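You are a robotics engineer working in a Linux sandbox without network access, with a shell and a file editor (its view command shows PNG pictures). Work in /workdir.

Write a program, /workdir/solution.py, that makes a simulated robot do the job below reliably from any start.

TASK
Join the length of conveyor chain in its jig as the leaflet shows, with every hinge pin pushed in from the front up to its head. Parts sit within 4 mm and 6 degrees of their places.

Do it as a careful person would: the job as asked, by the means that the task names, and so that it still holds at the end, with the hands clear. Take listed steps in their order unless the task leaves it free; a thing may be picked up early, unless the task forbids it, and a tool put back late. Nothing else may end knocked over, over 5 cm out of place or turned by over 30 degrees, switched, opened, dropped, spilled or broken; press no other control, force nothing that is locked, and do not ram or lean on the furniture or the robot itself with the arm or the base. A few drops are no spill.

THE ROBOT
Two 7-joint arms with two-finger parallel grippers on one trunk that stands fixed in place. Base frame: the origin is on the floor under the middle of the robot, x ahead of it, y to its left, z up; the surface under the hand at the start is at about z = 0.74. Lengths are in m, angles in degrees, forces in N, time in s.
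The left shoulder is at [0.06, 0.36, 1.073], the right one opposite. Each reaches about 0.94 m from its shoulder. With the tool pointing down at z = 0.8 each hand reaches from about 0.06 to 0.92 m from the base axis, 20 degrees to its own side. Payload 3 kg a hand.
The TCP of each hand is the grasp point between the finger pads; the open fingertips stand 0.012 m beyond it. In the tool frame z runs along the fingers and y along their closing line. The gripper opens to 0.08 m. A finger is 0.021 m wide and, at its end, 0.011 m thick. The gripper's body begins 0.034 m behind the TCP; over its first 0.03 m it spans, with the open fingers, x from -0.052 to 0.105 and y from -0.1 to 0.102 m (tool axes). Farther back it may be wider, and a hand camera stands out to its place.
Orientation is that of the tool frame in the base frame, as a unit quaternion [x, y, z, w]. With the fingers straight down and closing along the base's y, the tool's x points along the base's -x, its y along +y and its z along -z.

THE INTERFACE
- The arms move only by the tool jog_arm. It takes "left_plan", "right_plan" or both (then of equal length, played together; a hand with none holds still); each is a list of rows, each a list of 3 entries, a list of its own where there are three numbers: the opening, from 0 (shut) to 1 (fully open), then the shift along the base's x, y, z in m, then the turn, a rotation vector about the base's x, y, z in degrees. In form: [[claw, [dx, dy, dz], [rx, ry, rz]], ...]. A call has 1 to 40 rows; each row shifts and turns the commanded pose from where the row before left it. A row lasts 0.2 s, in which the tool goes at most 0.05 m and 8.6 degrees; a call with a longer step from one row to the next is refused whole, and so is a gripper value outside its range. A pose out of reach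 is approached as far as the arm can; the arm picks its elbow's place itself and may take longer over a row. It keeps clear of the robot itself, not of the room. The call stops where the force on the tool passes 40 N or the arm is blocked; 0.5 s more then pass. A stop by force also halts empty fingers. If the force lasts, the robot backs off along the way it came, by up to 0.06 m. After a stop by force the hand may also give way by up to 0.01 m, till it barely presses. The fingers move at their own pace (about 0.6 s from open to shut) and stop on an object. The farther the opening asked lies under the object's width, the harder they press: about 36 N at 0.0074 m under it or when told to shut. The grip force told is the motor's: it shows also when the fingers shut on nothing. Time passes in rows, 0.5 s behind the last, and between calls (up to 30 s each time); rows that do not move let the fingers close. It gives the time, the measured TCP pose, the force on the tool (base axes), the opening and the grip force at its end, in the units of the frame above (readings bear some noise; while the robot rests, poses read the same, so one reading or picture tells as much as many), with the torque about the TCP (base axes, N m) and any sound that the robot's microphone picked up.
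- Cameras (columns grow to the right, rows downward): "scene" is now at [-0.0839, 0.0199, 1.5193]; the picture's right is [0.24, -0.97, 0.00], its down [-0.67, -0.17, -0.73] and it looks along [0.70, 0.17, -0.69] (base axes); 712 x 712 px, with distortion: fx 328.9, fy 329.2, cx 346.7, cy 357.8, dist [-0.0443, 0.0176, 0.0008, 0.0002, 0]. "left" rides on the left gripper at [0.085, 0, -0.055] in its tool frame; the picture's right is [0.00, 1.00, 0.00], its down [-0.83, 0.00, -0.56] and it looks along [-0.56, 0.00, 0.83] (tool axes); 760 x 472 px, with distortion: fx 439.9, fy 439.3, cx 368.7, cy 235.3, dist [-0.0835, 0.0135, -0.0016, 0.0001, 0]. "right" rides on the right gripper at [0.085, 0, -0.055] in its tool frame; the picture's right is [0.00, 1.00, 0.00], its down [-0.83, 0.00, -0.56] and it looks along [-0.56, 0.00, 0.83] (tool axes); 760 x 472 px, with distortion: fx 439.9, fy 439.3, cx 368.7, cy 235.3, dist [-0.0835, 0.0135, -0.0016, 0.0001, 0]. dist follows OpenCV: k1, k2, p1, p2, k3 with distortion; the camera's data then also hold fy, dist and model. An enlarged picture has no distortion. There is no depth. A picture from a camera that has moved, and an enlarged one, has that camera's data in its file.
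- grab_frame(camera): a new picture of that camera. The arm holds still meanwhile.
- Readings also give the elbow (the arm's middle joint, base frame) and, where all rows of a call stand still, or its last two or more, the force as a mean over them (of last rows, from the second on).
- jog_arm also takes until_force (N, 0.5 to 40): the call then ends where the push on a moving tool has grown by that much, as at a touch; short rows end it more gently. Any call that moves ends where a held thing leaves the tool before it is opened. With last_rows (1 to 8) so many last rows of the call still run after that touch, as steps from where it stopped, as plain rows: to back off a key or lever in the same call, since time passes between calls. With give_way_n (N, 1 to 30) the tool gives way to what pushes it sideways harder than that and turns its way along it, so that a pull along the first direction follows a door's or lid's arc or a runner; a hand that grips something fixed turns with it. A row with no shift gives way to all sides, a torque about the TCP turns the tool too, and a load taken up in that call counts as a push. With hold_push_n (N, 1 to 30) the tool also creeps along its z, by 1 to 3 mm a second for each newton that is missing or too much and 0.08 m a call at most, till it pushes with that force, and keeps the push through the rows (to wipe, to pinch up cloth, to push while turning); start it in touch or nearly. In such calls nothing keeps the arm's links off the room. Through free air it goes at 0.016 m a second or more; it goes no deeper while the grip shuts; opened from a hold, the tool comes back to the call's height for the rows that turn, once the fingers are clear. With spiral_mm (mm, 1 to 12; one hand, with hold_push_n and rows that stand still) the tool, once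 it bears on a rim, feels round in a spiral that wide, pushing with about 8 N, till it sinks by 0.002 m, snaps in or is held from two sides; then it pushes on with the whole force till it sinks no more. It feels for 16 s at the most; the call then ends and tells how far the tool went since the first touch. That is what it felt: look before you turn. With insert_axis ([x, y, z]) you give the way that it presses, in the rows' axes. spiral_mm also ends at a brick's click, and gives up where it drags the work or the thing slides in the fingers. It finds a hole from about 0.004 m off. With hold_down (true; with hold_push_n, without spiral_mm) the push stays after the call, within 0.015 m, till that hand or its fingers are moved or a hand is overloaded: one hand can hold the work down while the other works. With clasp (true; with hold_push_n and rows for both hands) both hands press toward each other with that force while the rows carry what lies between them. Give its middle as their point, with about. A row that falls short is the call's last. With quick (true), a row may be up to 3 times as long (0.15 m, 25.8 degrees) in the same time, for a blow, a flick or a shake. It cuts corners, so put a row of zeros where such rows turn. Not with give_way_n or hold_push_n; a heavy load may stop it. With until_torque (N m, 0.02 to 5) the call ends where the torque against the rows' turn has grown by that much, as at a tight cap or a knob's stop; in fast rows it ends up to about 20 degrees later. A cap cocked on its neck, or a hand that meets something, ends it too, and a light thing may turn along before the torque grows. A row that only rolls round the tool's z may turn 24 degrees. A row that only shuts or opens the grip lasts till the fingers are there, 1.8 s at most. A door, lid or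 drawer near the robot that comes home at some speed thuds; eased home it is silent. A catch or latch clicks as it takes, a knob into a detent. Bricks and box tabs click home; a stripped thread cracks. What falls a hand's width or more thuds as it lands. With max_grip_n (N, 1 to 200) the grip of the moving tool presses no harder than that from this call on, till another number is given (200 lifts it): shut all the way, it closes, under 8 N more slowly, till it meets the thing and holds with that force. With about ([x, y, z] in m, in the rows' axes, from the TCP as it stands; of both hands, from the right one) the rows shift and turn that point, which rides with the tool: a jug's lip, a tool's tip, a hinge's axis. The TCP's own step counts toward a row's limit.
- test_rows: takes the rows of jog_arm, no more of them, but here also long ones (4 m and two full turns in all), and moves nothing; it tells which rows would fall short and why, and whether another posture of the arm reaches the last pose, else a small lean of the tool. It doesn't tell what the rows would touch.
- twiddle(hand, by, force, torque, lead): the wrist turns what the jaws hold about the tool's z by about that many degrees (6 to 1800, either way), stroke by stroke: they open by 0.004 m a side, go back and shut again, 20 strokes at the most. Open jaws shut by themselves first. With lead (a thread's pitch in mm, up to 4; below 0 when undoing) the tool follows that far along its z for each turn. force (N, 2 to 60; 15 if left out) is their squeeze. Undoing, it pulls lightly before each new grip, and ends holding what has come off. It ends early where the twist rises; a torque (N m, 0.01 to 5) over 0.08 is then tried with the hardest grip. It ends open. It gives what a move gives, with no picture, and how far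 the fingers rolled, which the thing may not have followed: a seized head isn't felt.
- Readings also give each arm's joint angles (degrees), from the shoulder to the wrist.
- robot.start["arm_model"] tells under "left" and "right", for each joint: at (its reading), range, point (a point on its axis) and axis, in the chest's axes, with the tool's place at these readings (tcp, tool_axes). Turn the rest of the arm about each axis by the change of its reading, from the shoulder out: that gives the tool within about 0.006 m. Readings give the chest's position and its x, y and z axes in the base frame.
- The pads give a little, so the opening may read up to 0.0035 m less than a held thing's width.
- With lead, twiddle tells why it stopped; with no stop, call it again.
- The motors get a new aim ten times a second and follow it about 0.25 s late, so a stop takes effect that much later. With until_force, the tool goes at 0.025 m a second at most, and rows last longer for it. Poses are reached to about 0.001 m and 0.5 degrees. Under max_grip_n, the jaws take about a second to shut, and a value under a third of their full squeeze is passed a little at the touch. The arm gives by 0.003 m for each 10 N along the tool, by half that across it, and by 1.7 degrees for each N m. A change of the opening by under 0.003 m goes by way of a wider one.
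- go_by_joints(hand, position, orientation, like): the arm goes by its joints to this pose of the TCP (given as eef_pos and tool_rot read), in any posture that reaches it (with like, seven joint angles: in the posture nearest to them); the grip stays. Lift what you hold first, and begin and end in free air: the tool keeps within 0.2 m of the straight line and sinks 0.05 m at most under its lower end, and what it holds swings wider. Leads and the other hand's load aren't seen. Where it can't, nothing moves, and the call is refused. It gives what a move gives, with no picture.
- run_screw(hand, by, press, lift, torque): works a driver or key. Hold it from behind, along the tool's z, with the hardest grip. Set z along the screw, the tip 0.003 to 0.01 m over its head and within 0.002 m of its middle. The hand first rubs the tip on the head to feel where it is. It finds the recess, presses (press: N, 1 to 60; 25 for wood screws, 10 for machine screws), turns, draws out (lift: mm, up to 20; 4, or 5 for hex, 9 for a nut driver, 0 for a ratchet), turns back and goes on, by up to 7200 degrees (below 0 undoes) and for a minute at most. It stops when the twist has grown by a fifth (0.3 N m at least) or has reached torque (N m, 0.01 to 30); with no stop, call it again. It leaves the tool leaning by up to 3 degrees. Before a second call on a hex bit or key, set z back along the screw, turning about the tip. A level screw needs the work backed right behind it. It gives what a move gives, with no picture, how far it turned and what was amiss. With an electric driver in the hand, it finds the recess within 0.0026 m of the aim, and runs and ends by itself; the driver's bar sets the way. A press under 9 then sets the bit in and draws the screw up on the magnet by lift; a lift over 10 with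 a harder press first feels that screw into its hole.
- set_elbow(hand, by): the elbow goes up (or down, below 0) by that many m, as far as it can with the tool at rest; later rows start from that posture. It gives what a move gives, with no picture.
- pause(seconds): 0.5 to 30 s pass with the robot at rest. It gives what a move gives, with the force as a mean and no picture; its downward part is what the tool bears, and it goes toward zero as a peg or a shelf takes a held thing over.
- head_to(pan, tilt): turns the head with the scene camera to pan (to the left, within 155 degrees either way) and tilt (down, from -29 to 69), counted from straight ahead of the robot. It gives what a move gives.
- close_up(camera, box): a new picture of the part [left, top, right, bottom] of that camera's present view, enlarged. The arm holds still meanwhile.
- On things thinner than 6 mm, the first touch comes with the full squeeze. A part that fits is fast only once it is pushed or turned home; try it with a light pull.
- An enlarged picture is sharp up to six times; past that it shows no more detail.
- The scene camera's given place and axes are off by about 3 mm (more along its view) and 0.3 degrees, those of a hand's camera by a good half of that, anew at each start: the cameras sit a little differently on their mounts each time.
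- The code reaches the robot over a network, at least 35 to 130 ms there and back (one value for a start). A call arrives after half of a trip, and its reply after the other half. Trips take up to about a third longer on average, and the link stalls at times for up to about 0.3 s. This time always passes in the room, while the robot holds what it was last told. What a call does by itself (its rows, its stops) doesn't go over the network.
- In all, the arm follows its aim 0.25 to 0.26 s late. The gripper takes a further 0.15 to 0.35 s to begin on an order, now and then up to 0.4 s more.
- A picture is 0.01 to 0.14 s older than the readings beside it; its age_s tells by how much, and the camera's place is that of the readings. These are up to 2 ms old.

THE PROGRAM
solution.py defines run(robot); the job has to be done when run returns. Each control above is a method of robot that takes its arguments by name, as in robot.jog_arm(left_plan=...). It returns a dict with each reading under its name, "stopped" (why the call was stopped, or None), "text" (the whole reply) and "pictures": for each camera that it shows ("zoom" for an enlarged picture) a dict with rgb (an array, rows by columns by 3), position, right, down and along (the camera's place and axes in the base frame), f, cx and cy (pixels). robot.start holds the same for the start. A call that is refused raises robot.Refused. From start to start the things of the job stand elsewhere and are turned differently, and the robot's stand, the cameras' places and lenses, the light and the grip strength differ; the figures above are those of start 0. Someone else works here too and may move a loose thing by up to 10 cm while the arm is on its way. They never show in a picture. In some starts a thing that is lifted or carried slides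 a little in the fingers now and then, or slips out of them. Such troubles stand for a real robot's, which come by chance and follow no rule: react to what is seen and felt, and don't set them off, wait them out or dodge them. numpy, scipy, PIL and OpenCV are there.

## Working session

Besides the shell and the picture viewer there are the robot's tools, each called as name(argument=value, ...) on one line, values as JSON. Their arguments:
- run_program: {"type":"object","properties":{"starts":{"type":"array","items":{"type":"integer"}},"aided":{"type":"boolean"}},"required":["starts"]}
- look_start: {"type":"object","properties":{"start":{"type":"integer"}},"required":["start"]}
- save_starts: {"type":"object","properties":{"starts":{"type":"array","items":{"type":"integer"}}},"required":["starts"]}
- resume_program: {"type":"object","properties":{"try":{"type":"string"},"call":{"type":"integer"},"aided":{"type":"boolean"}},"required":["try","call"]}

Start 0 reads:
clock: 0.0
left_eef_pos: [0.4676, 0.2722, 1.0872]
left_tool_rot: [0.0, 1.0, 0.0, 0.0]
left_force: [-0.3, 0.1, 1.0]
left_torque: [0.02, 0.01, -0.01]
left_width: 0.0799
left_grip_force: 0.1
left_joint angles: [4.8, -23.7, 6.8, 140.6, 3.1, 63.0, 9.6]
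left_elbow: [0.0073, 0.3549, 1.3962]
right_eef_pos: [0.4985, -0.1484, 1.0364]
right_tool_rot: [0.0, 1.0, 0.0, 0.0]
right_force: [0.2, 0.6, -0.2]
right_torque: [0.02, -0.02, -0.01]
right_width: 0.08
right_grip_force: 0.1
right_joint angles: [19.5, -8.1, 6.1, 133.2, 1.0, 54.8, 24.9]
right_elbow: [0.0925, -0.3392, 1.3972]
chest position: [-0.0001, 0.0002, 1.0731]
chest axes: [[1.0, 0.0, 0.0], [0.0, 1.0, 0.0], [0.0, 0.0, 1.0]]
head pan, tilt: [13.9, 43.5]
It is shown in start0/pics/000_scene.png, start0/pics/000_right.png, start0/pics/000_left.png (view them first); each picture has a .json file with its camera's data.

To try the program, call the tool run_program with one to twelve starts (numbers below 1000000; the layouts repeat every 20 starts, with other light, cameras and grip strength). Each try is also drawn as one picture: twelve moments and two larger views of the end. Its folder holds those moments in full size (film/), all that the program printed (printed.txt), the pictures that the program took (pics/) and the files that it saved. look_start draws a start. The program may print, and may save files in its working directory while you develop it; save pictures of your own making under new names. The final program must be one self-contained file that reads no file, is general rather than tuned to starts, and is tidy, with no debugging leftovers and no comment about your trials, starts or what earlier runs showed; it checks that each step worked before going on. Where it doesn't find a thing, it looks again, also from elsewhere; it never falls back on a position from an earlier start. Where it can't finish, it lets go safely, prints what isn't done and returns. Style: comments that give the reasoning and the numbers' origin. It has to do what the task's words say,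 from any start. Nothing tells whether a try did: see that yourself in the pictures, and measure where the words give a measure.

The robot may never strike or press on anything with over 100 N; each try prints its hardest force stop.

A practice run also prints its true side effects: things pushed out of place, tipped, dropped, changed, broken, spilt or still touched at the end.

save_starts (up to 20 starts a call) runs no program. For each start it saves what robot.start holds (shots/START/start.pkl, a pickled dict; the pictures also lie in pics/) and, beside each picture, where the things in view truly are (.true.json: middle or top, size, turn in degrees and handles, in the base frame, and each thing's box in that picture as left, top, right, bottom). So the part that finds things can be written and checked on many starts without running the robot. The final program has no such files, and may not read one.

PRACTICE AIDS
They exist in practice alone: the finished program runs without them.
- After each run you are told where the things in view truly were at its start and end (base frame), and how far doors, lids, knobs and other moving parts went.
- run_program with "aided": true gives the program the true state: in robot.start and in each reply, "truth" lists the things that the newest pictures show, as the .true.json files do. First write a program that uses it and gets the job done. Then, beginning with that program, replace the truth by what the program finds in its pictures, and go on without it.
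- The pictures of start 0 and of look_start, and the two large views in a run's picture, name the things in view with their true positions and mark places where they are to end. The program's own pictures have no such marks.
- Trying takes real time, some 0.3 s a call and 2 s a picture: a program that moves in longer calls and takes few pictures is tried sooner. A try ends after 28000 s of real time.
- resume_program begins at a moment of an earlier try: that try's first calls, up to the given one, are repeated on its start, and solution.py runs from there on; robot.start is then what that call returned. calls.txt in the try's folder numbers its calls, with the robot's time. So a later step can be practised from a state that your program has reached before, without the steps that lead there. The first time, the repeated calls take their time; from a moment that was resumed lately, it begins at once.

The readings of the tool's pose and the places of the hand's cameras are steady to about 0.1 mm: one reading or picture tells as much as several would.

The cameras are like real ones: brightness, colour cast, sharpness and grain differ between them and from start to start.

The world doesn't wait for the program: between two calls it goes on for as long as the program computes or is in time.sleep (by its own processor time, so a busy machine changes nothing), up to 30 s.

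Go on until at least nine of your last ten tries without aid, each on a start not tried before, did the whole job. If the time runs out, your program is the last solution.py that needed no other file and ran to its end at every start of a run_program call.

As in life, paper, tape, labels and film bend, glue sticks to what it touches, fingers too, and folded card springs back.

```bash
cd /workdir; ls -laR . | head -50; cat start0/pics/*.json; nproc; free -g; python3 -V
```

```text
.:
total 16
drwxr-xr-x  4 agent agent 4096 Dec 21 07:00 .
drwxr-xr-x 22 root  root  4096 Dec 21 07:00 ..
drwxr-xr-x  2 agent agent 4096 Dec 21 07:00 pics
drwxr-xr-x  3 agent agent 4096 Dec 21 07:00 start0

./pics:
total 8
drwxr-xr-x 2 agent agent 4096 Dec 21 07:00 .
drwxr-xr-x 4 agent agent 4096 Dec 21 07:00 ..

./start0:
total 12
drwxr-xr-x 3 agent agent 4096 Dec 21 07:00 .
drwxr-xr-x 4 agent agent 4096 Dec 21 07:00 ..
drwxr-xr-x 2 agent agent 4096 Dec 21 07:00 pics

./start0/pics:
total 1356
drwxr-xr-x 2 agent agent   4096 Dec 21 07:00 .
drwxr-xr-x 3 agent agent   4096 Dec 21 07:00 ..
-rw-r--r-- 1 agent agent    274 Jan  1  1970 000_left.json
-rw-r--r-- 1 agent agent 420816 Jan  1  1970 000_left.png
-rw-r--r-- 1 agent agent    269 Jan  1  1970 000_right.json
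-rw-r--r-- 1 agent agent 374800 Jan  1  1970 000_right.png
-rw-r--r-- 1 agent agent    276 Jan  1  1970 000_scene.json
-rw-r--r-- 1 agent agent 565510 Jan  1  1970 000_scene.png
{"position": [0.3811, 0.2715, 1.1424], "right": [-0.0009, 1.0, 0.0001], "down": [0.8277, 0.0007, 0.5612], "along": [0.5612, 0.0006, -0.8277], "f": 439.9, "cx": 368.7, "cy": 235.3, "fy": 439.3, "dist": [-0.0835, 0.0135, -0.0016, 0.0001, 0], "model": "radial", "age_s": 0.036}{"position": [0.413, -0.1486, 1.0919], "right": [-0.0003, 1.0, 0.0004], "down": [0.8278, 0.0, 0.561], "along": [0.561, 0.0005, -0.8278], "f": 439.9, "cx": 368.7, "cy": 235.3, "fy": 439.3, "dist": [-0.0835, 0.0135, -0.0016, 0.0001, 0], "model": "radial", "age_s": 0.036}{"position": [-0.0839, 0.0199, 1.5193], "right": [0.2409, -0.9705, 0.0], "down": [-0.6675, -0.1657, -0.7259], "along": [0.7046, 0.1749, -0.6877], "f": 328.9, "cx": 346.7, "cy": 357.8, "fy": 329.2, "dist": [-0.0443, 0.0176, 0.0008, 0.0002, 0], "model": "radial", "age_s": 0.02}2
               total        used        free      shared  buff/cache   available
Mem:               3           0           3           0           0           3
Swap:              0           0           0
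Python 3.13.15
```

View /workdir/start0/pics/000_scene.png

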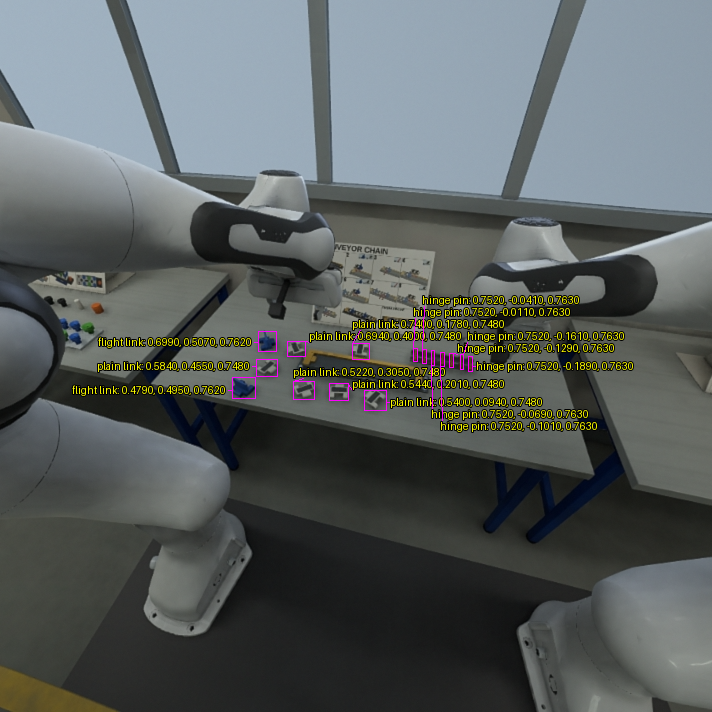

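View /workdir/start0/pics/000_right.png

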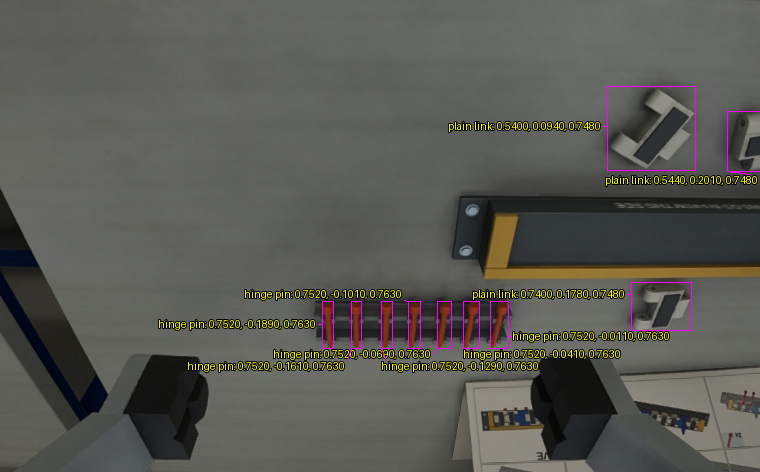

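View /workdir/start0/pics/000_left.png

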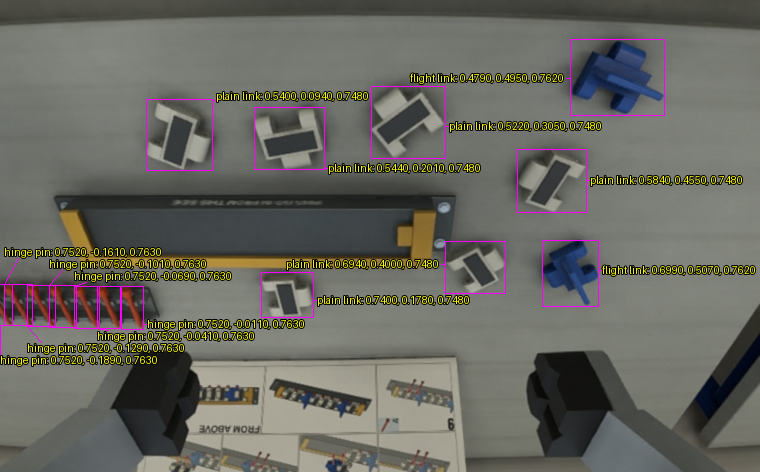

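save_starts(starts=[0,1,2,3,4,5,6,7,8,9,10,11,12,13,14,15,16,17,18,19])

```text
shots/0: start.pkl, pics/000_scene.true.json, pics/000_right.true.json, pics/000_left.true.json
shots/1: start.pkl, pics/000_scene.true.json, pics/000_right.true.json, pics/000_left.true.json
shots/2: start.pkl, pics/000_scene.true.json, pics/000_right.true.json, pics/000_left.true.json
shots/3: start.pkl, pics/000_scene.true.json, pics/000_right.true.json, pics/000_left.true.json
shots/4: start.pkl, pics/000_scene.true.json, pics/000_right.true.json, pics/000_left.true.json
shots/5: start.pkl, pics/000_scene.true.json, pics/000_right.true.json, pics/000_left.true.json
shots/6: start.pkl, pics/000_scene.true.json, pics/000_right.true.json, pics/000_left.true.json
shots/7: start.pkl, pics/000_scene.true.json, pics/000_right.true.json, pics/000_left.true.json
shots/8: start.pkl, pics/000_scene.true.json, pics/000_right.true.json, pics/000_left.true.json
shots/9: start.pkl, pics/000_scene.true.json, pics/000_right.true.json, pics/000_left.true.json
shots/10: start.pkl, pics/000_scene.true.json, pics/000_right.true.json, pics/000_left.true.json
shots/11: start.pkl, pics/000_scene.true.json, pics/000_right.true.json, pics/000_left.true.json
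shots/12: start.pkl, pics/000_scene.true.json, pics/000_right.true.json, pics/000_left.true.json
shots/13: start.pkl, pics/000_scene.true.json, pics/000_right.true.json, pics/000_left.true.json
shots/14: start.pkl, pics/000_scene.true.json, pics/000_right.true.json, pics/000_left.true.json
shots/15: start.pkl, pics/000_scene.true.json, pics/000_right.true.json, pics/000_left.true.json
shots/16: start.pkl, pics/000_scene.true.json, pics/000_right.true.json, pics/000_left.true.json
shots/17: start.pkl, pics/000_scene.true.json, pics/000_right.true.json, pics/000_left.true.json
shots/18: start.pkl, pics/000_scene.true.json, pics/000_right.true.json, pics/000_left.true.json
shots/19: start.pkl, pics/000_scene.true.json, pics/000_right.true.json, pics/000_left.true.json
```

```bash
cd /workdir; ls -R shots | head -30; cat shots/0/pics/*left*.true.json; python3 -c "
import pickle
d=pickle.load(open('shots/0/start.pkl','rb'))
for k,v in d.items():
    if k!='pictures': print(k,':',v)
for k,v in d['pictures'].items(): print(k,{a:b for a,b in v.items() if a!='rgb'})
"; pip list 2>/dev/null
```

```text
shots:
0
1
10
11
12
13
14
15
16
17
18
19
2
3
4
5
6
7
8
9

shots/0:
pics
start.pkl

shots/0/pics:
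000_left.json
000_left.png
000_left.true.json
{"time_s": 0.0, "things": [{"name": "plain link", "centre": [0.584, 0.455, 0.748], "size": [0.055, 0.056, 0.017], "yaw": -110.0, "tilt": 0, "foot_top_z": [0.74, 0.757], "box": [517, 149, 586, 212]}, {"name": "flight link", "centre": [0.479, 0.495, 0.762], "size": [0.055, 0.056, 0.045], "yaw": 163.0, "tilt": 0, "foot_top_z": [0.74, 0.785], "box": [570, 39, 664, 115]}, {"name": "plain link", "centre": [0.694, 0.4, 0.748], "size": [0.055, 0.056, 0.017], "yaw": 125.0, "tilt": 0, "foot_top_z": [0.74, 0.757], "box": [445, 241, 505, 293]}, {"name": "plain link", "centre": [0.544, 0.201, 0.748], "size": [0.055, 0.056, 0.017], "yaw": 11.0, "tilt": 0, "foot_top_z": [0.74, 0.757], "box": [254, 107, 324, 169]}, {"name": "plain link", "centre": [0.522, 0.305, 0.748], "size": [0.055, 0.056, 0.017], "yaw": -142.0, "tilt": 0, "foot_top_z": [0.74, 0.757], "box": [371, 86, 445, 158]}, {"name": "flight link", "centre": [0.699, 0.507, 0.762], "size": [0.055, 0.056, 0.045], "yaw": -56.0, "tilt": 0, "foot_top_z": [0.74, 0.785], "box": [542, 240, 598, 306]}, {"name": "plain link", "centre": [0.54, 0.094, 0.748], "size": [0.055, 0.056, 0.017], "yaw": 64.0, "tilt": 0, "foot_top_z": [0.74, 0.757], "box": [146, 99, 212, 170]}, {"name": "plain link", "centre": [0.74, 0.178, 0.748], "size": [0.055, 0.056, 0.017], "yaw": 95.0, "tilt": 0, "foot_top_z": [0.74, 0.757], "box": [261, 272, 313, 317]}, {"name": "hinge pin", "centre": [0.752, -0.011, 0.763], "size": [0.011, 0.011, 0.064], "yaw": -90.0, "tilt": 90, "foot_top_z": [0.756, 0.769], "box": [121, 286, 143, 329]}, {"name": "hinge pin", "centre": [0.752, -0.041, 0.763], "size": [0.011, 0.011, 0.064], "yaw": -90.0, "tilt": 90, "foot_top_z": [0.756, 0.769], "box": [97, 286, 120, 328]}, {"name": "hinge pin",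 "centre": [0.752, -0.069, 0.763], "size": [0.011, 0.011, 0.064], "yaw": -90.0, "tilt": 90, "foot_top_z": [0.756, 0.769], "box": [74, 286, 99, 328]}, {"name": "hinge pin", "centre": [0.752, -0.101, 0.763], "size": [0.011, 0.011, 0.064], "yaw": -90.0, "tilt": 90, "foot_top_z": [0.756, 0.769], "box": [49, 285, 76, 327]}, {"name": "hinge pin", "centre": [0.752, -0.129, 0.763], "size": [0.011, 0.011, 0.064], "yaw": -90.0, "tilt": 90, "foot_top_z": [0.756, 0.769], "box": [27, 285, 55, 326]}, {"name": "hinge pin", "centre": [0.752, -0.161, 0.763], "size": [0.011, 0.011, 0.064], "yaw": -90.0, "tilt": 90, "foot_top_z": [0.756, 0.769], "box": [4, 284, 32, 325]}, {"name": "hinge pin", "centre": [0.752, -0.189, 0.763], "size": [0.011, 0.011, 0.064], "yaw": -90.0, "tilt": 90, "foot_top_z": [0.756, 0.769], "box": [-18, 284, 12, 325]}]}stopped : None
text : clock: 0.0
left_eef_pos: [0.4676, 0.2722, 1.0872]
left_tool_rot: [0.0, 1.0, 0.0, 0.0]
left_force: [-0.3, 0.1, 1.0]
left_torque: [0.02, 0.01, -0.01]
left_width: 0.0799
left_grip_force: 0.1
left_joint angles: [4.8, -23.7, 6.8, 140.6, 3.1, 63.0, 9.6]
left_elbow: [0.0073, 0.3549, 1.3962]
right_eef_pos: [0.4985, -0.1484, 1.0364]
right_tool_rot: [0.0, 1.0, 0.0, 0.0]
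right_force: [0.2, 0.6, -0.2]
right_torque: [0.02, -0.02, -0.01]
right_width: 0.08
right_grip_force: 0.1
right_joint angles: [19.5, -8.1, 6.1, 133.2, 1.0, 54.8, 24.9]
right_elbow: [0.0925, -0.3392, 1.3972]
chest position: [-0.0001, 0.0002, 1.0731]
chest axes: [[1.0, 0.0, 0.0], [0.0, 1.0, 0.0], [0.0, 0.0, 1.0]]
head pan, tilt: [13.9, 43.5]
clock : 0.0
left_eef_pos : [0.4676, 0.2722, 1.0872]
left_tool_rot : [0.0, 1.0, 0.0, 0.0]
left_force : [-0.3, 0.1, 1.0]
left_torque : [0.02, 0.01, -0.01]
left_width : 0.0799
left_grip_force : 0.1
left_joint angles : [4.8, -23.7, 6.8, 140.6, 3.1, 63.0, 9.6]
left_elbow : [0.0073, 0.3549, 1.3962]
right_eef_pos : [0.4985, -0.1484, 1.0364]
right_tool_rot : [0.0, 1.0, 0.0, 0.0]
right_force : [0.2, 0.6, -0.2]
right_torque : [0.02, -0.02, -0.01]
right_width : 0.08
right_grip_force : 0.1
right_joint angles : [19.5, -8.1, 6.1, 133.2, 1.0, 54.8, 24.9]
right_elbow : [0.0925, -0.3392, 1.3972]
chest position : [-0.0001, 0.0002, 1.0731]
chest axes : [[1.0, 0.0, 0.0], [0.0, 1.0, 0.0], [0.0, 0.0, 1.0]]
head pan, tilt : [13.9, 43.5]
arm_model : {'left': {'at': [4.75, -23.69, 6.81, 140.59, 3.07, 62.98, 9.6], 'range': [[-164.0, 164.0], [-99.0, 99.0], [-164.0, 164.0], [6.0, 174.0], [-164.0, 164.0], [-33.0, 179.0], [-209.0, 119.0]], 'point': [[0.06, 0.36, 0.0], [0.06, 0.36, 0.0], [-0.0665, 0.3705, 0.2894], [0.0074, 0.3546, 0.3223], [0.3809, 0.2869, 0.2213], [0.3809, 0.2869, 0.2213], [0.4677, 0.2722, 0.1143]], 'axis': [[0.0, 0.0, -1.0], [0.0828, 0.9966, 0.0], [0.4004, -0.0333, -0.9157], [0.1905, 0.9805, 0.0476], [-0.8784, 0.1486, 0.4542], [0.1667, 0.986, 0.0], [-0.0001, 0.0001, 1.0]], 'slides': [False, False, False, False, False, False, False], 'tcp': [0.4677, 0.2722, 0.0143], 'tool_axes': [[-1.0, -0.0001, -0.0001], [-0.0001, 1.0, -0.0001], [0.0001, -0.0001, -1.0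]]}, 'right': {'at': [19.49, -8.06, 6.11, 133.23, 1.05, 54.78, 24.95], 'range': [[-164.0, 164.0], [-99.0, 99.0], [-164.0, 164.0], [6.0, 174.0], [-164.0, 164.0], [-33.0, 179.0], [-209.0, 119.0]], 'point': [[0.06, -0.36, 0.0], [0.06, -0.36, 0.0], [0.0183, -0.3748, 0.3129], [0.0919, -0.3394, 0.3244], [0.4188, -0.1857, 0.1704], [0.4188, -0.1857, 0.1704], [0.4986, -0.1485, 0.0634]], 'axis': [[0.0, 0.0, 1.0], [-0.3337, 0.9427, 0.0], [-0.1321, -0.0468, 0.9901], [-0.4312, 0.9021, -0.0149], [0.7408, 0.3446, -0.5766], [-0.4217, 0.9067, 0.0], [0.0001, 0.0001, -1.0]], 'slides': [False, False, False, False, False, False, False], 'tcp': [0.4987, -0.1485, -0.0366], 'tool_axes': [[-1.0, 0.0001, -0.0001], [0.0001, 1.0, 0.0001], [0.0001, 0.0001, -1.0]]}}
scene {'position': array([-0.0839,  0.0199,  1.5193]), 'right': array([ 0.2409, -0.9705,  0.    ]), 'down': array([-0.6675, -0.1657, -0.7259]), 'along': array([ 0.7046,  0.1749, -0.6877]), 'f': 328.9, 'cx': 346.7, 'cy': 357.8, 'fy': 329.2, 'dist': array([-0.0443,  0.0176,  0.0008,  0.0002,  0.    ]), 'model': 'radial', 'age_s': 0.02}
right {'position': array([ 0.413 , -0.1486,  1.0919]), 'right': array([-3.e-04,  1.e+00,  4.e-04]), 'down': array([0.8278, 0.    , 0.561 ]), 'along': array([ 5.610e-01,  5.000e-04, -8.278e-01]), 'f': 439.9, 'cx': 368.7, 'cy': 235.3, 'fy': 439.3, 'dist': array([-0.0835,  0.0135, -0.0016,  0.0001,  0.    ]), 'model': 'radial', 'age_s': 0.036}
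left {'position': array([0.3811, 0.2715, 1.1424]), 'right': array([-9.e-04,  1.e+00,  1.e-04]), 'down': array([8.277e-01, 7.000e-04, 5.612e-01]), 'along': array([ 5.612e-01,  6.000e-04, -8.277e-01]), 'f': 439.9, 'cx': 368.7, 'cy': 235.3, 'fy': 439.3, 'dist': array([-0.0835,  0.0135, -0.0016,  0.0001,  0.    ]), 'model': 'radial', 'age_s': 0.036}
```

```bash
cd /workdir; python3 -c "
import numpy,scipy,cv2,PIL;print(numpy.__version__,scipy.__version__,cv2.__version__,PIL.__version__)
"; python3 -c "import matplotlib; print(matplotlib.__version__)"; python3 -c "import torch"; python3 -c "import sklearn"; which gcc g++ cc
mkdir -p dev; cat > dev/mont.py <<'E'
import pickle,numpy as np,cv2
for cam in ['scene','left','right']:
    ims=[]
    for s in range(20):
        d=pickle.load(open(f'/workdir/shots/{s}/start.pkl','rb'))
        im=d['pictures'][cam]['rgb'][:,:,::-1].copy()
        if cam=='scene': im=im[170:530,130:610].copy()
        else: im=cv2.resize(im,(480,298),interpolation=cv2.INTER_AREA)
        cv2.putText(im,str(s),(5,25),0,0.9,(0,255,255),2)
        ims.append(im)
    M=np.vstack([np.hstack(ims[i*4:i*4+4]) for i in range(5)])
    cv2.imwrite(f'/workdir/dev/mont_{cam}.png',M)
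E
python3 dev/mont.py
python3 -c "
import pickle,json,glob
for s in range(20):
    d=pickle.load(open(f'shots/{s}/start.pkl','rb'))
    T={}
    for f in glob.glob(f'shots/{s}/pics/*.true.json'):
        for t in json.load(open(f))['things']: T[(t['name'],tuple(t['centre']))]=t
    print(s,d['left_eef_pos'],d['right_eef_pos'],d['head pan, tilt'],d['chest position'])
    print('   ',' '.join(f\"{k[0][0]}({k[1][0]:.3f},{k[1][1]:.3f},{k[1][2]:.3f},{t['yaw']:.0f})\" for k,t in sorted(T.items())))
"
```

```text
2.3.5 1.16.1 4.12.0 12.3.0
0 [0.4676, 0.2722, 1.0872] [0.4985, -0.1484, 1.0364] [13.9, 43.5] [-0.0001, 0.0002, 1.0731]
    f(0.479,0.495,0.762,163) f(0.699,0.507,0.762,-56) h(0.752,-0.189,0.763,-90) h(0.752,-0.161,0.763,-90) h(0.752,-0.129,0.763,-90) h(0.752,-0.101,0.763,-90) h(0.752,-0.069,0.763,-90) h(0.752,-0.041,0.763,-90) h(0.752,-0.011,0.763,-90) p(0.522,0.305,0.748,-142) p(0.540,0.094,0.748,64) p(0.544,0.201,0.748,11) p(0.584,0.455,0.748,-110) p(0.694,0.400,0.748,125) p(0.740,0.178,0.748,95)
1 [0.574, 0.331, 1.0913] [0.6203, -0.2824, 1.0467] [4.6, 51.2] [0.0, 0.0, 1.0729]
    f(0.568,0.331,0.762,2) f(0.649,0.275,0.762,83) h(0.752,-0.339,0.763,-90) h(0.752,-0.311,0.763,-90) h(0.752,-0.279,0.763,-90) h(0.752,-0.251,0.763,-90) h(0.752,-0.219,0.763,-90) h(0.752,-0.191,0.763,-90) h(0.752,-0.161,0.763,-90) p(0.515,-0.069,0.748,-62) p(0.522,0.209,0.748,-101) p(0.540,0.047,0.748,39) p(0.645,0.471,0.748,-160) p(0.743,0.043,0.748,126) p(0.768,0.372,0.748,-43)
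2 [0.5898, 0.2853, 0.9933] [0.5592, -0.0918, 1.0965] [6.5, 50.1] [0.0002, -0.0, 1.0731]
    c(0.940,0.146,0.873,-87) f(0.518,0.297,0.762,-123) f(0.716,0.197,0.762,-169) h(0.702,-0.239,0.763,-90) h(0.702,-0.211,0.763,-90) h(0.702,-0.179,0.763,-90) h(0.702,-0.151,0.763,-90) h(0.702,-0.119,0.763,-90) h(0.702,-0.091,0.763,-90) h(0.702,-0.061,0.763,-90) p(0.424,0.236,0.748,-65) p(0.461,0.131,0.748,143) p(0.510,0.510,0.748,76) p(0.557,0.401,0.748,-71) p(0.742,0.395,0.748,39) p(0.766,0.052,0.748,-130)
3 [0.5459, 0.2735, 1.0737] [0.4761, -0.2146, 1.0064] [7.6, 45.1] [-0.0002, 0.0001, 1.073]
    f(0.478,0.411,0.762,112) f(0.736,0.017,0.762,-8) h(0.702,-0.339,0.763,-90) h(0.702,-0.311,0.763,-90) h(0.702,-0.279,0.763,-90) h(0.702,-0.251,0.763,-90) h(0.702,-0.219,0.763,-90) h(0.702,-0.191,0.763,-90) h(0.702,-0.161,0.763,-90) p(0.465,-0.162,0.748,106) p(0.467,0.108,0.748,122) p(0.594,0.341,0.748,46) p(0.682,0.153,0.748,0) p(0.783,0.416,0.748,-104) p(0.785,0.111,0.748,18)
4 [0.5498, 0.1967, 1.0571] [0.559, -0.277, 0.9931] [-2.1, 53.2] [-0.0, 0.0, 1.073]
    f(0.544,0.277,0.762,109) f(0.688,0.040,0.762,173) h(0.702,-0.389,0.763,-90) h(0.702,-0.360,0.763,-90) h(0.702,-0.329,0.763,-90) h(0.702,-0.300,0.763,-90) h(0.702,-0.269,0.763,-90) h(0.702,-0.240,0.763,-90) h(0.702,-0.210,0.763,-90) p(0.470,0.188,0.748,-121) p(0.478,-0.041,0.748,166) p(0.484,0.049,0.748,-156) p(0.663,0.350,0.748,-150) p(0.686,-0.084,0.748,-99) p(0.694,0.228,0.748,-100)
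5 [0.518, 0.2138, 1.0574] [0.5412, -0.136, 1.0265] [6.2, 47.0] [0.0, -0.0001, 1.0731]
    c(0.894,0.056,0.873,-95) f(0.703,0.478,0.762,27) f(0.704,0.067,0.762,-85) h(0.702,-0.289,0.763,-90) h(0.702,-0.260,0.763,-90) h(0.702,-0.229,0.763,-90) h(0.702,-0.200,0.763,-90) h(0.702,-0.169,0.763,-90) h(0.702,-0.140,0.763,-90) h(0.702,-0.110,0.763,-90) p(0.449,0.059,0.748,76) p(0.481,0.373,0.748,162) p(0.484,0.245,0.748,-145) p(0.620,0.354,0.748,11) p(0.662,0.164,0.748,-84) p(0.831,0.343,0.748,72)
6 [0.491, 0.1505, 1.077] [0.599, -0.3416, 0.9974] [4.1, 47.8] [-0.0, 0.0, 1.0729]
    c(0.883,-0.118,0.873,-79) f(0.445,-0.094,0.762,-141) f(0.568,0.378,0.762,-4) h(0.652,-0.389,0.763,-90) h(0.652,-0.360,0.763,-90) h(0.652,-0.329,0.763,-90) h(0.652,-0.300,0.763,-90) h(0.652,-0.269,0.763,-90) h(0.652,-0.240,0.763,-90) h(0.652,-0.210,0.763,-90) p(0.429,0.083,0.748,-85) p(0.448,0.264,0.748,-170) p(0.578,0.459,0.748,-160) p(0.675,0.032,0.748,133) p(0.688,0.227,0.748,109) p(0.779,0.189,0.748,164)
7 [0.4219, 0.3601, 1.0345] [0.422, -0.5727, 1.0686] [7.6, 39.4] [0.0001, -0.0, 1.073]
    f(0.774,0.354,0.762,67) f(0.888,0.348,0.762,-64) h(0.802,-0.239,0.763,-90) h(0.802,-0.211,0.763,-90) h(0.802,-0.179,0.763,-90) h(0.802,-0.151,0.763,-90) h(0.802,-0.119,0.763,-90) h(0.802,-0.091,0.763,-90) h(0.802,-0.061,0.763,-90) p(0.555,0.124,0.748,99) p(0.574,0.225,0.748,18) p(0.581,0.512,0.748,-40) p(0.602,0.370,0.748,174) p(0.766,0.068,0.748,-35) p(0.793,0.520,0.748,-131)
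8 [0.44, 0.3057, 1.0253] [0.6726, -0.1766, 1.0801] [7.0, 58.3] [-0.0001, -0.0002, 1.073]
    c(0.849,0.000,0.873,-89) f(0.466,0.391,0.762,83) f(0.738,0.308,0.762,135) h(0.602,-0.289,0.763,-90) h(0.602,-0.260,0.763,-90) h(0.602,-0.229,0.763,-90) h(0.602,-0.200,0.763,-90) h(0.602,-0.169,0.763,-90) h(0.602,-0.140,0.763,-90) h(0.602,-0.110,0.763,-90) p(0.363,0.267,0.748,72) p(0.379,0.488,0.748,94) p(0.398,0.000,0.748,-82) p(0.554,0.427,0.748,94) p(0.573,0.309,0.748,94) p(0.665,0.090,0.748,173)
9 [0.5636, 0.2771, 1.0009] [0.603, -0.1951, 1.0542] [15.8, 40.7] [-0.0002, 0.0, 1.0729]
    c(0.843,-0.033,0.873,-85) f(0.517,0.399,0.762,-141) f(0.668,0.232,0.762,123) h(0.652,-0.239,0.763,-90) h(0.652,-0.211,0.763,-90) h(0.652,-0.179,0.763,-90) h(0.652,-0.151,0.763,-90) h(0.652,-0.119,0.763,-90) h(0.652,-0.091,0.763,-90) h(0.652,-0.061,0.763,-90) p(0.428,0.333,0.748,96) p(0.438,0.237,0.748,21) p(0.445,0.053,0.748,178) p(0.599,0.568,0.748,-28) p(0.643,0.059,0.748,-92) p(0.706,0.380,0.748,-159)
10 [0.5738, 0.1307, 1.0943] [0.5519, -0.2835, 1.0] [1.8, 51.4] [-0.0003, -0.0, 1.0729]
    c(0.815,-0.080,0.873,-91) f(0.672,0.380,0.762,16) f(0.688,0.216,0.762,-106) h(0.602,-0.389,0.763,-90) h(0.602,-0.360,0.763,-90) h(0.602,-0.329,0.763,-90) h(0.602,-0.300,0.763,-90) h(0.602,-0.269,0.763,-90) h(0.602,-0.240,0.763,-90) h(0.602,-0.210,0.763,-90) p(0.353,-0.004,0.748,63) p(0.373,0.199,0.748,-146) p(0.539,0.312,0.748,-170) p(0.601,0.230,0.748,-87) p(0.627,0.056,0.748,21) p(0.629,-0.122,0.748,41)
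11 [0.6053, 0.2641, 1.0563] [0.5828, -0.2386, 1.0276] [13.4, 45.8] [0.0, -0.0001, 1.073]
    f(0.529,0.324,0.762,-23) f(0.757,0.162,0.762,37) h(0.752,-0.239,0.763,-90) h(0.752,-0.210,0.763,-90) h(0.752,-0.179,0.763,-90) h(0.752,-0.150,0.763,-90) h(0.752,-0.119,0.763,-90) h(0.752,-0.090,0.763,-90) h(0.752,-0.060,0.763,-90) p(0.492,0.215,0.748,113) p(0.511,0.048,0.748,145) p(0.539,0.607,0.748,-143) p(0.606,-0.250,0.748,153) p(0.630,0.472,0.748,157) p(0.817,0.294,0.748,0)
12 [0.4819, -0.055, 1.0047] [0.3906, -0.5751, 1.0287] [-30.0, 45.2] [0.0001, -0.0002, 1.0731]
    c(0.746,-0.631,0.873,-132) f(0.612,-0.230,0.762,0) f(0.789,-0.341,0.762,115) h(0.362,-0.772,0.763,-135) h(0.383,-0.751,0.763,-135) h(0.405,-0.729,0.763,-135) h(0.425,-0.709,0.763,-135) h(0.447,-0.687,0.763,-135) h(0.468,-0.667,0.763,-135) h(0.489,-0.645,0.763,-135) p(0.485,-0.341,0.748,-6) p(0.620,-0.498,0.748,29) p(0.701,-0.419,0.748,-163) p(0.711,-0.196,0.748,-147) p(0.790,-0.074,0.748,101) p(0.914,-0.307,0.748,132)
13 [0.6373, 0.2788, 1.086] [0.4992, -0.2144, 1.0017] [9.9, 50.1] [0.0001, -0.0, 1.073]
    c(0.872,-0.030,0.873,-88) f(0.607,0.334,0.762,112) f(0.846,0.281,0.762,-30) h(0.652,-0.289,0.763,-90) h(0.652,-0.261,0.763,-90) h(0.652,-0.229,0.763,-90) h(0.652,-0.201,0.763,-90) h(0.652,-0.169,0.763,-90) h(0.652,-0.141,0.763,-90) h(0.652,-0.111,0.763,-90) p(0.416,0.454,0.748,-74) p(0.435,0.178,0.748,33) p(0.461,0.032,0.748,179) p(0.476,0.340,0.748,71) p(0.622,-0.004,0.748,75) p(0.633,0.249,0.748,-3)
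14 [0.4881, 0.2425, 1.045] [0.4786, -0.0792, 1.0104] [11.7, 48.7] [-0.0002, -0.0001, 1.0731]
    c(0.885,-0.040,0.873,-87) f(0.518,0.397,0.762,131) f(0.819,0.371,0.762,-91) h(0.652,-0.289,0.763,-90) h(0.652,-0.261,0.763,-90) h(0.652,-0.229,0.763,-90) h(0.652,-0.201,0.763,-90) h(0.652,-0.169,0.763,-90) h(0.652,-0.141,0.763,-90) h(0.652,-0.111,0.763,-90) p(0.394,0.396,0.748,160) p(0.422,0.291,0.748,-62) p(0.436,0.200,0.748,-4) p(0.471,0.495,0.748,-176) p(0.711,0.079,0.748,-11) p(0.728,0.195,0.748,-102)
15 [0.4963, 0.2026, 1.024] [0.5106, -0.2462, 1.0565] [9.5, 40.2] [-0.0, 0.0, 1.0731]
    f(0.544,0.122,0.762,26) f(0.813,0.021,0.762,-19) h(0.752,-0.289,0.763,-90) h(0.752,-0.260,0.763,-90) h(0.752,-0.229,0.763,-90) h(0.752,-0.200,0.763,-90) h(0.752,-0.169,0.763,-90) h(0.752,-0.140,0.763,-90) h(0.752,-0.110,0.763,-90) p(0.490,0.433,0.748,-21) p(0.519,-0.179,0.748,51) p(0.519,-0.003,0.748,78) p(0.551,0.292,0.748,-179) p(0.768,0.104,0.748,-85) p(0.820,0.325,0.748,-81)
16 [0.5259, 0.2847, 1.0808] [0.5244, -0.2432, 1.093] [7.0, 46.5] [-0.0001, 0.0, 1.0729]
    f(0.540,0.298,0.762,-34) f(0.754,0.182,0.762,70) h(0.752,-0.289,0.763,-90) h(0.752,-0.260,0.763,-90) h(0.752,-0.229,0.763,-90) h(0.752,-0.200,0.763,-90) h(0.752,-0.169,0.763,-90) h(0.752,-0.140,0.763,-90) h(0.752,-0.110,0.763,-90) p(0.505,0.092,0.748,71) p(0.528,0.449,0.748,-133) p(0.544,0.190,0.748,103) p(0.719,0.334,0.748,-86) p(0.749,0.042,0.748,38) p(0.903,0.333,0.748,-146)
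17 [0.531, 0.2721, 1.0478] [0.5454, -0.3019, 1.0363] [1.0, 56.1] [0.0001, 0.0, 1.0729]
    c(0.841,0.105,0.873,-89) f(0.411,0.438,0.762,-129) f(0.634,0.328,0.762,-89) h(0.652,-0.339,0.763,-90) h(0.652,-0.311,0.763,-90) h(0.652,-0.279,0.763,-90) h(0.652,-0.251,0.763,-90) h(0.652,-0.219,0.763,-90) h(0.652,-0.191,0.763,-90) h(0.652,-0.161,0.763,-90) p(0.410,0.025,0.748,-156) p(0.416,0.200,0.748,-45) p(0.425,0.288,0.748,88) p(0.613,-0.030,0.748,-87) p(0.628,0.197,0.748,-98) p(0.645,0.073,0.748,-21)
18 [0.645, 0.2059, 1.038] [0.4876, -0.3289, 1.0975] [6.7, 38.8] [0.0002, -0.0001, 1.0731]
    f(0.661,0.298,0.762,4) f(0.762,0.130,0.762,174) h(0.652,-0.389,0.763,-90) h(0.652,-0.360,0.763,-90) h(0.652,-0.329,0.763,-90) h(0.652,-0.300,0.763,-90) h(0.652,-0.269,0.763,-90) h(0.652,-0.240,0.763,-90) h(0.652,-0.210,0.763,-90) p(0.413,-0.078,0.748,174) p(0.437,0.154,0.748,42) p(0.475,0.051,0.748,19) p(0.557,0.358,0.748,-66) p(0.579,0.232,0.748,-76) p(0.651,-0.125,0.748,154)
19 [0.6033, 0.23, 1.0483] [0.4996, -0.3015, 1.0278] [3.6, 56.2] [-0.0002, -0.0001, 1.073]
    f(0.524,0.371,0.762,35) f(0.736,0.290,0.762,2) h(0.752,-0.289,0.763,-90) h(0.752,-0.260,0.763,-90) h(0.752,-0.229,0.763,-90) h(0.752,-0.200,0.763,-90) h(0.752,-0.169,0.763,-90) h(0.752,-0.140,0.763,-90) h(0.752,-0.110,0.763,-90) p(0.504,0.226,0.748,-96) p(0.536,0.091,0.748,-134) p(0.560,-0.256,0.748,-115) p(0.627,0.454,0.748,124) p(0.763,0.460,0.748,147) p(0.767,0.028,0.748,2)Traceback (most recent call last):
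  File "<string>", line 1, in <module>
    import matplotlib; print(matplotlib.__version__)
    ^^^^^^^^^^^^^^^^^
ModuleNotFoundError: No module named 'matplotlib'
Traceback (most recent call last):
  File "<string>", line 1, in <module>
    import torch
ModuleNotFoundError: No module named 'torch'
Traceback (most recent call last):
  File "<string>", line 1, in <module>
    import sklearn
ModuleNotFoundError: No module named 'sklearn'
which: no gcc in (/usr/local/sbin:/usr/local/bin:/usr/sbin:/usr/bin:/sbin:/bin)
which: no g++ in (/usr/local/sbin:/usr/local/bin:/usr/sbin:/usr/bin:/sbin:/bin)
which: no cc in (/usr/local/sbin:/usr/local/bin:/usr/sbin:/usr/bin:/sbin:/bin)
```

View /workdir/dev/mont_scene.png

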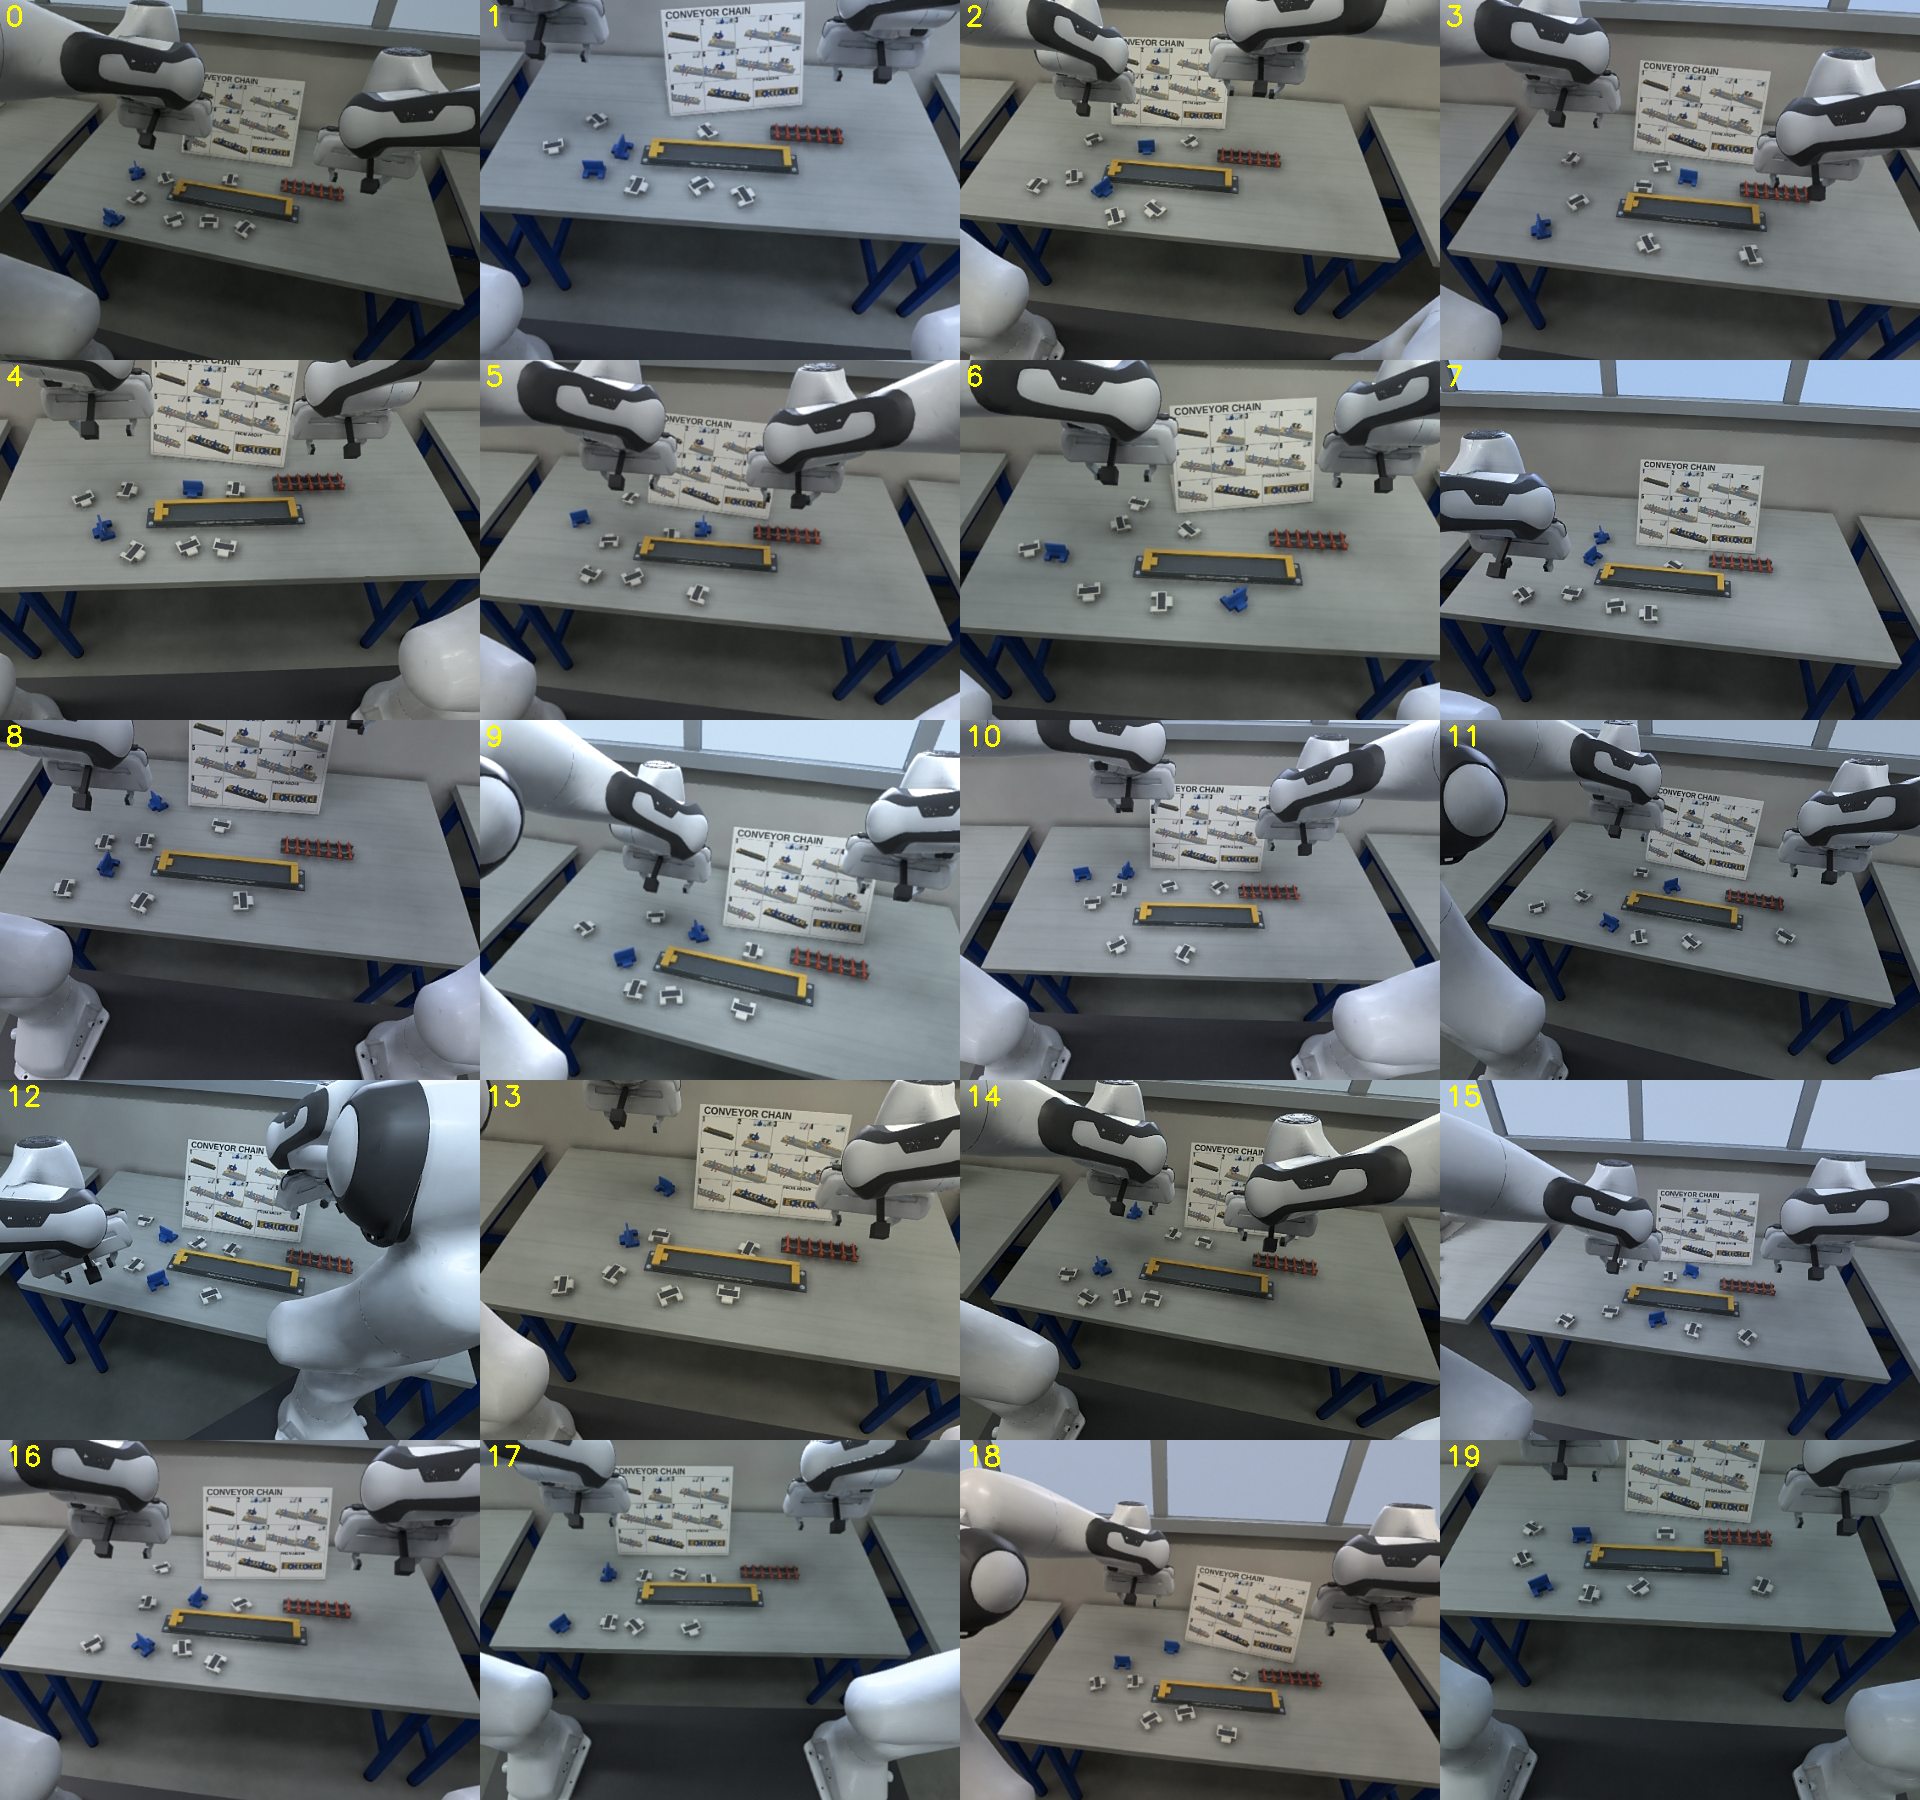

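```bash
cd /workdir; cat > solution.py <<'E'
import numpy as np
def run(robot):
    s=robot.start
    print(s.keys())
    print(s.get('truth'))
    r=robot.close_up(camera='scene',box=[305,165,460,295])
    print(r['text']); print({k:{a:b for a,b in v.items() if a!='rgb'} for k,v in r['pictures'].items()})
    r=robot.close_up(camera='scene',box=[305,175,385,235])
    r=robot.close_up(camera='scene',box=[375,175,455,235])
    r=robot.close_up(camera='scene',box=[305,205,385,265])
    r=robot.close_up(camera='scene',box=[375,205,455,265])
    r=robot.close_up(camera='scene',box=[305,235,385,295])
    r=robot.close_up(camera='scene',box=[375,235,455,295])
    r=robot.close_up(camera='scene',box=[285,295,365,355])
    r=robot.close_up(camera='scene',box=[375,295,455,355])
    r=robot.close_up(camera='scene',box=[415,275,495,335])
    r=robot.grab_frame(camera='left')
    print(r['text']); print({k:{a:b for a,b in v.items() if a!='rgb'} for k,v in r['pictures'].items()})
    r=robot.jog_arm(left_plan=[[1,[0,0,0.01],[0,0,0]]])
    print(r['text']); print(r.keys()); print({k:{a:b for a,b in v.items() if a!='rgb'} for k,v in r['pictures'].items()})
    r=robot.test_rows(left_plan=[[1,[0.5,0,0.01],[0,0,0]]])
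    print(r)
E
```

```text
(no output)
```

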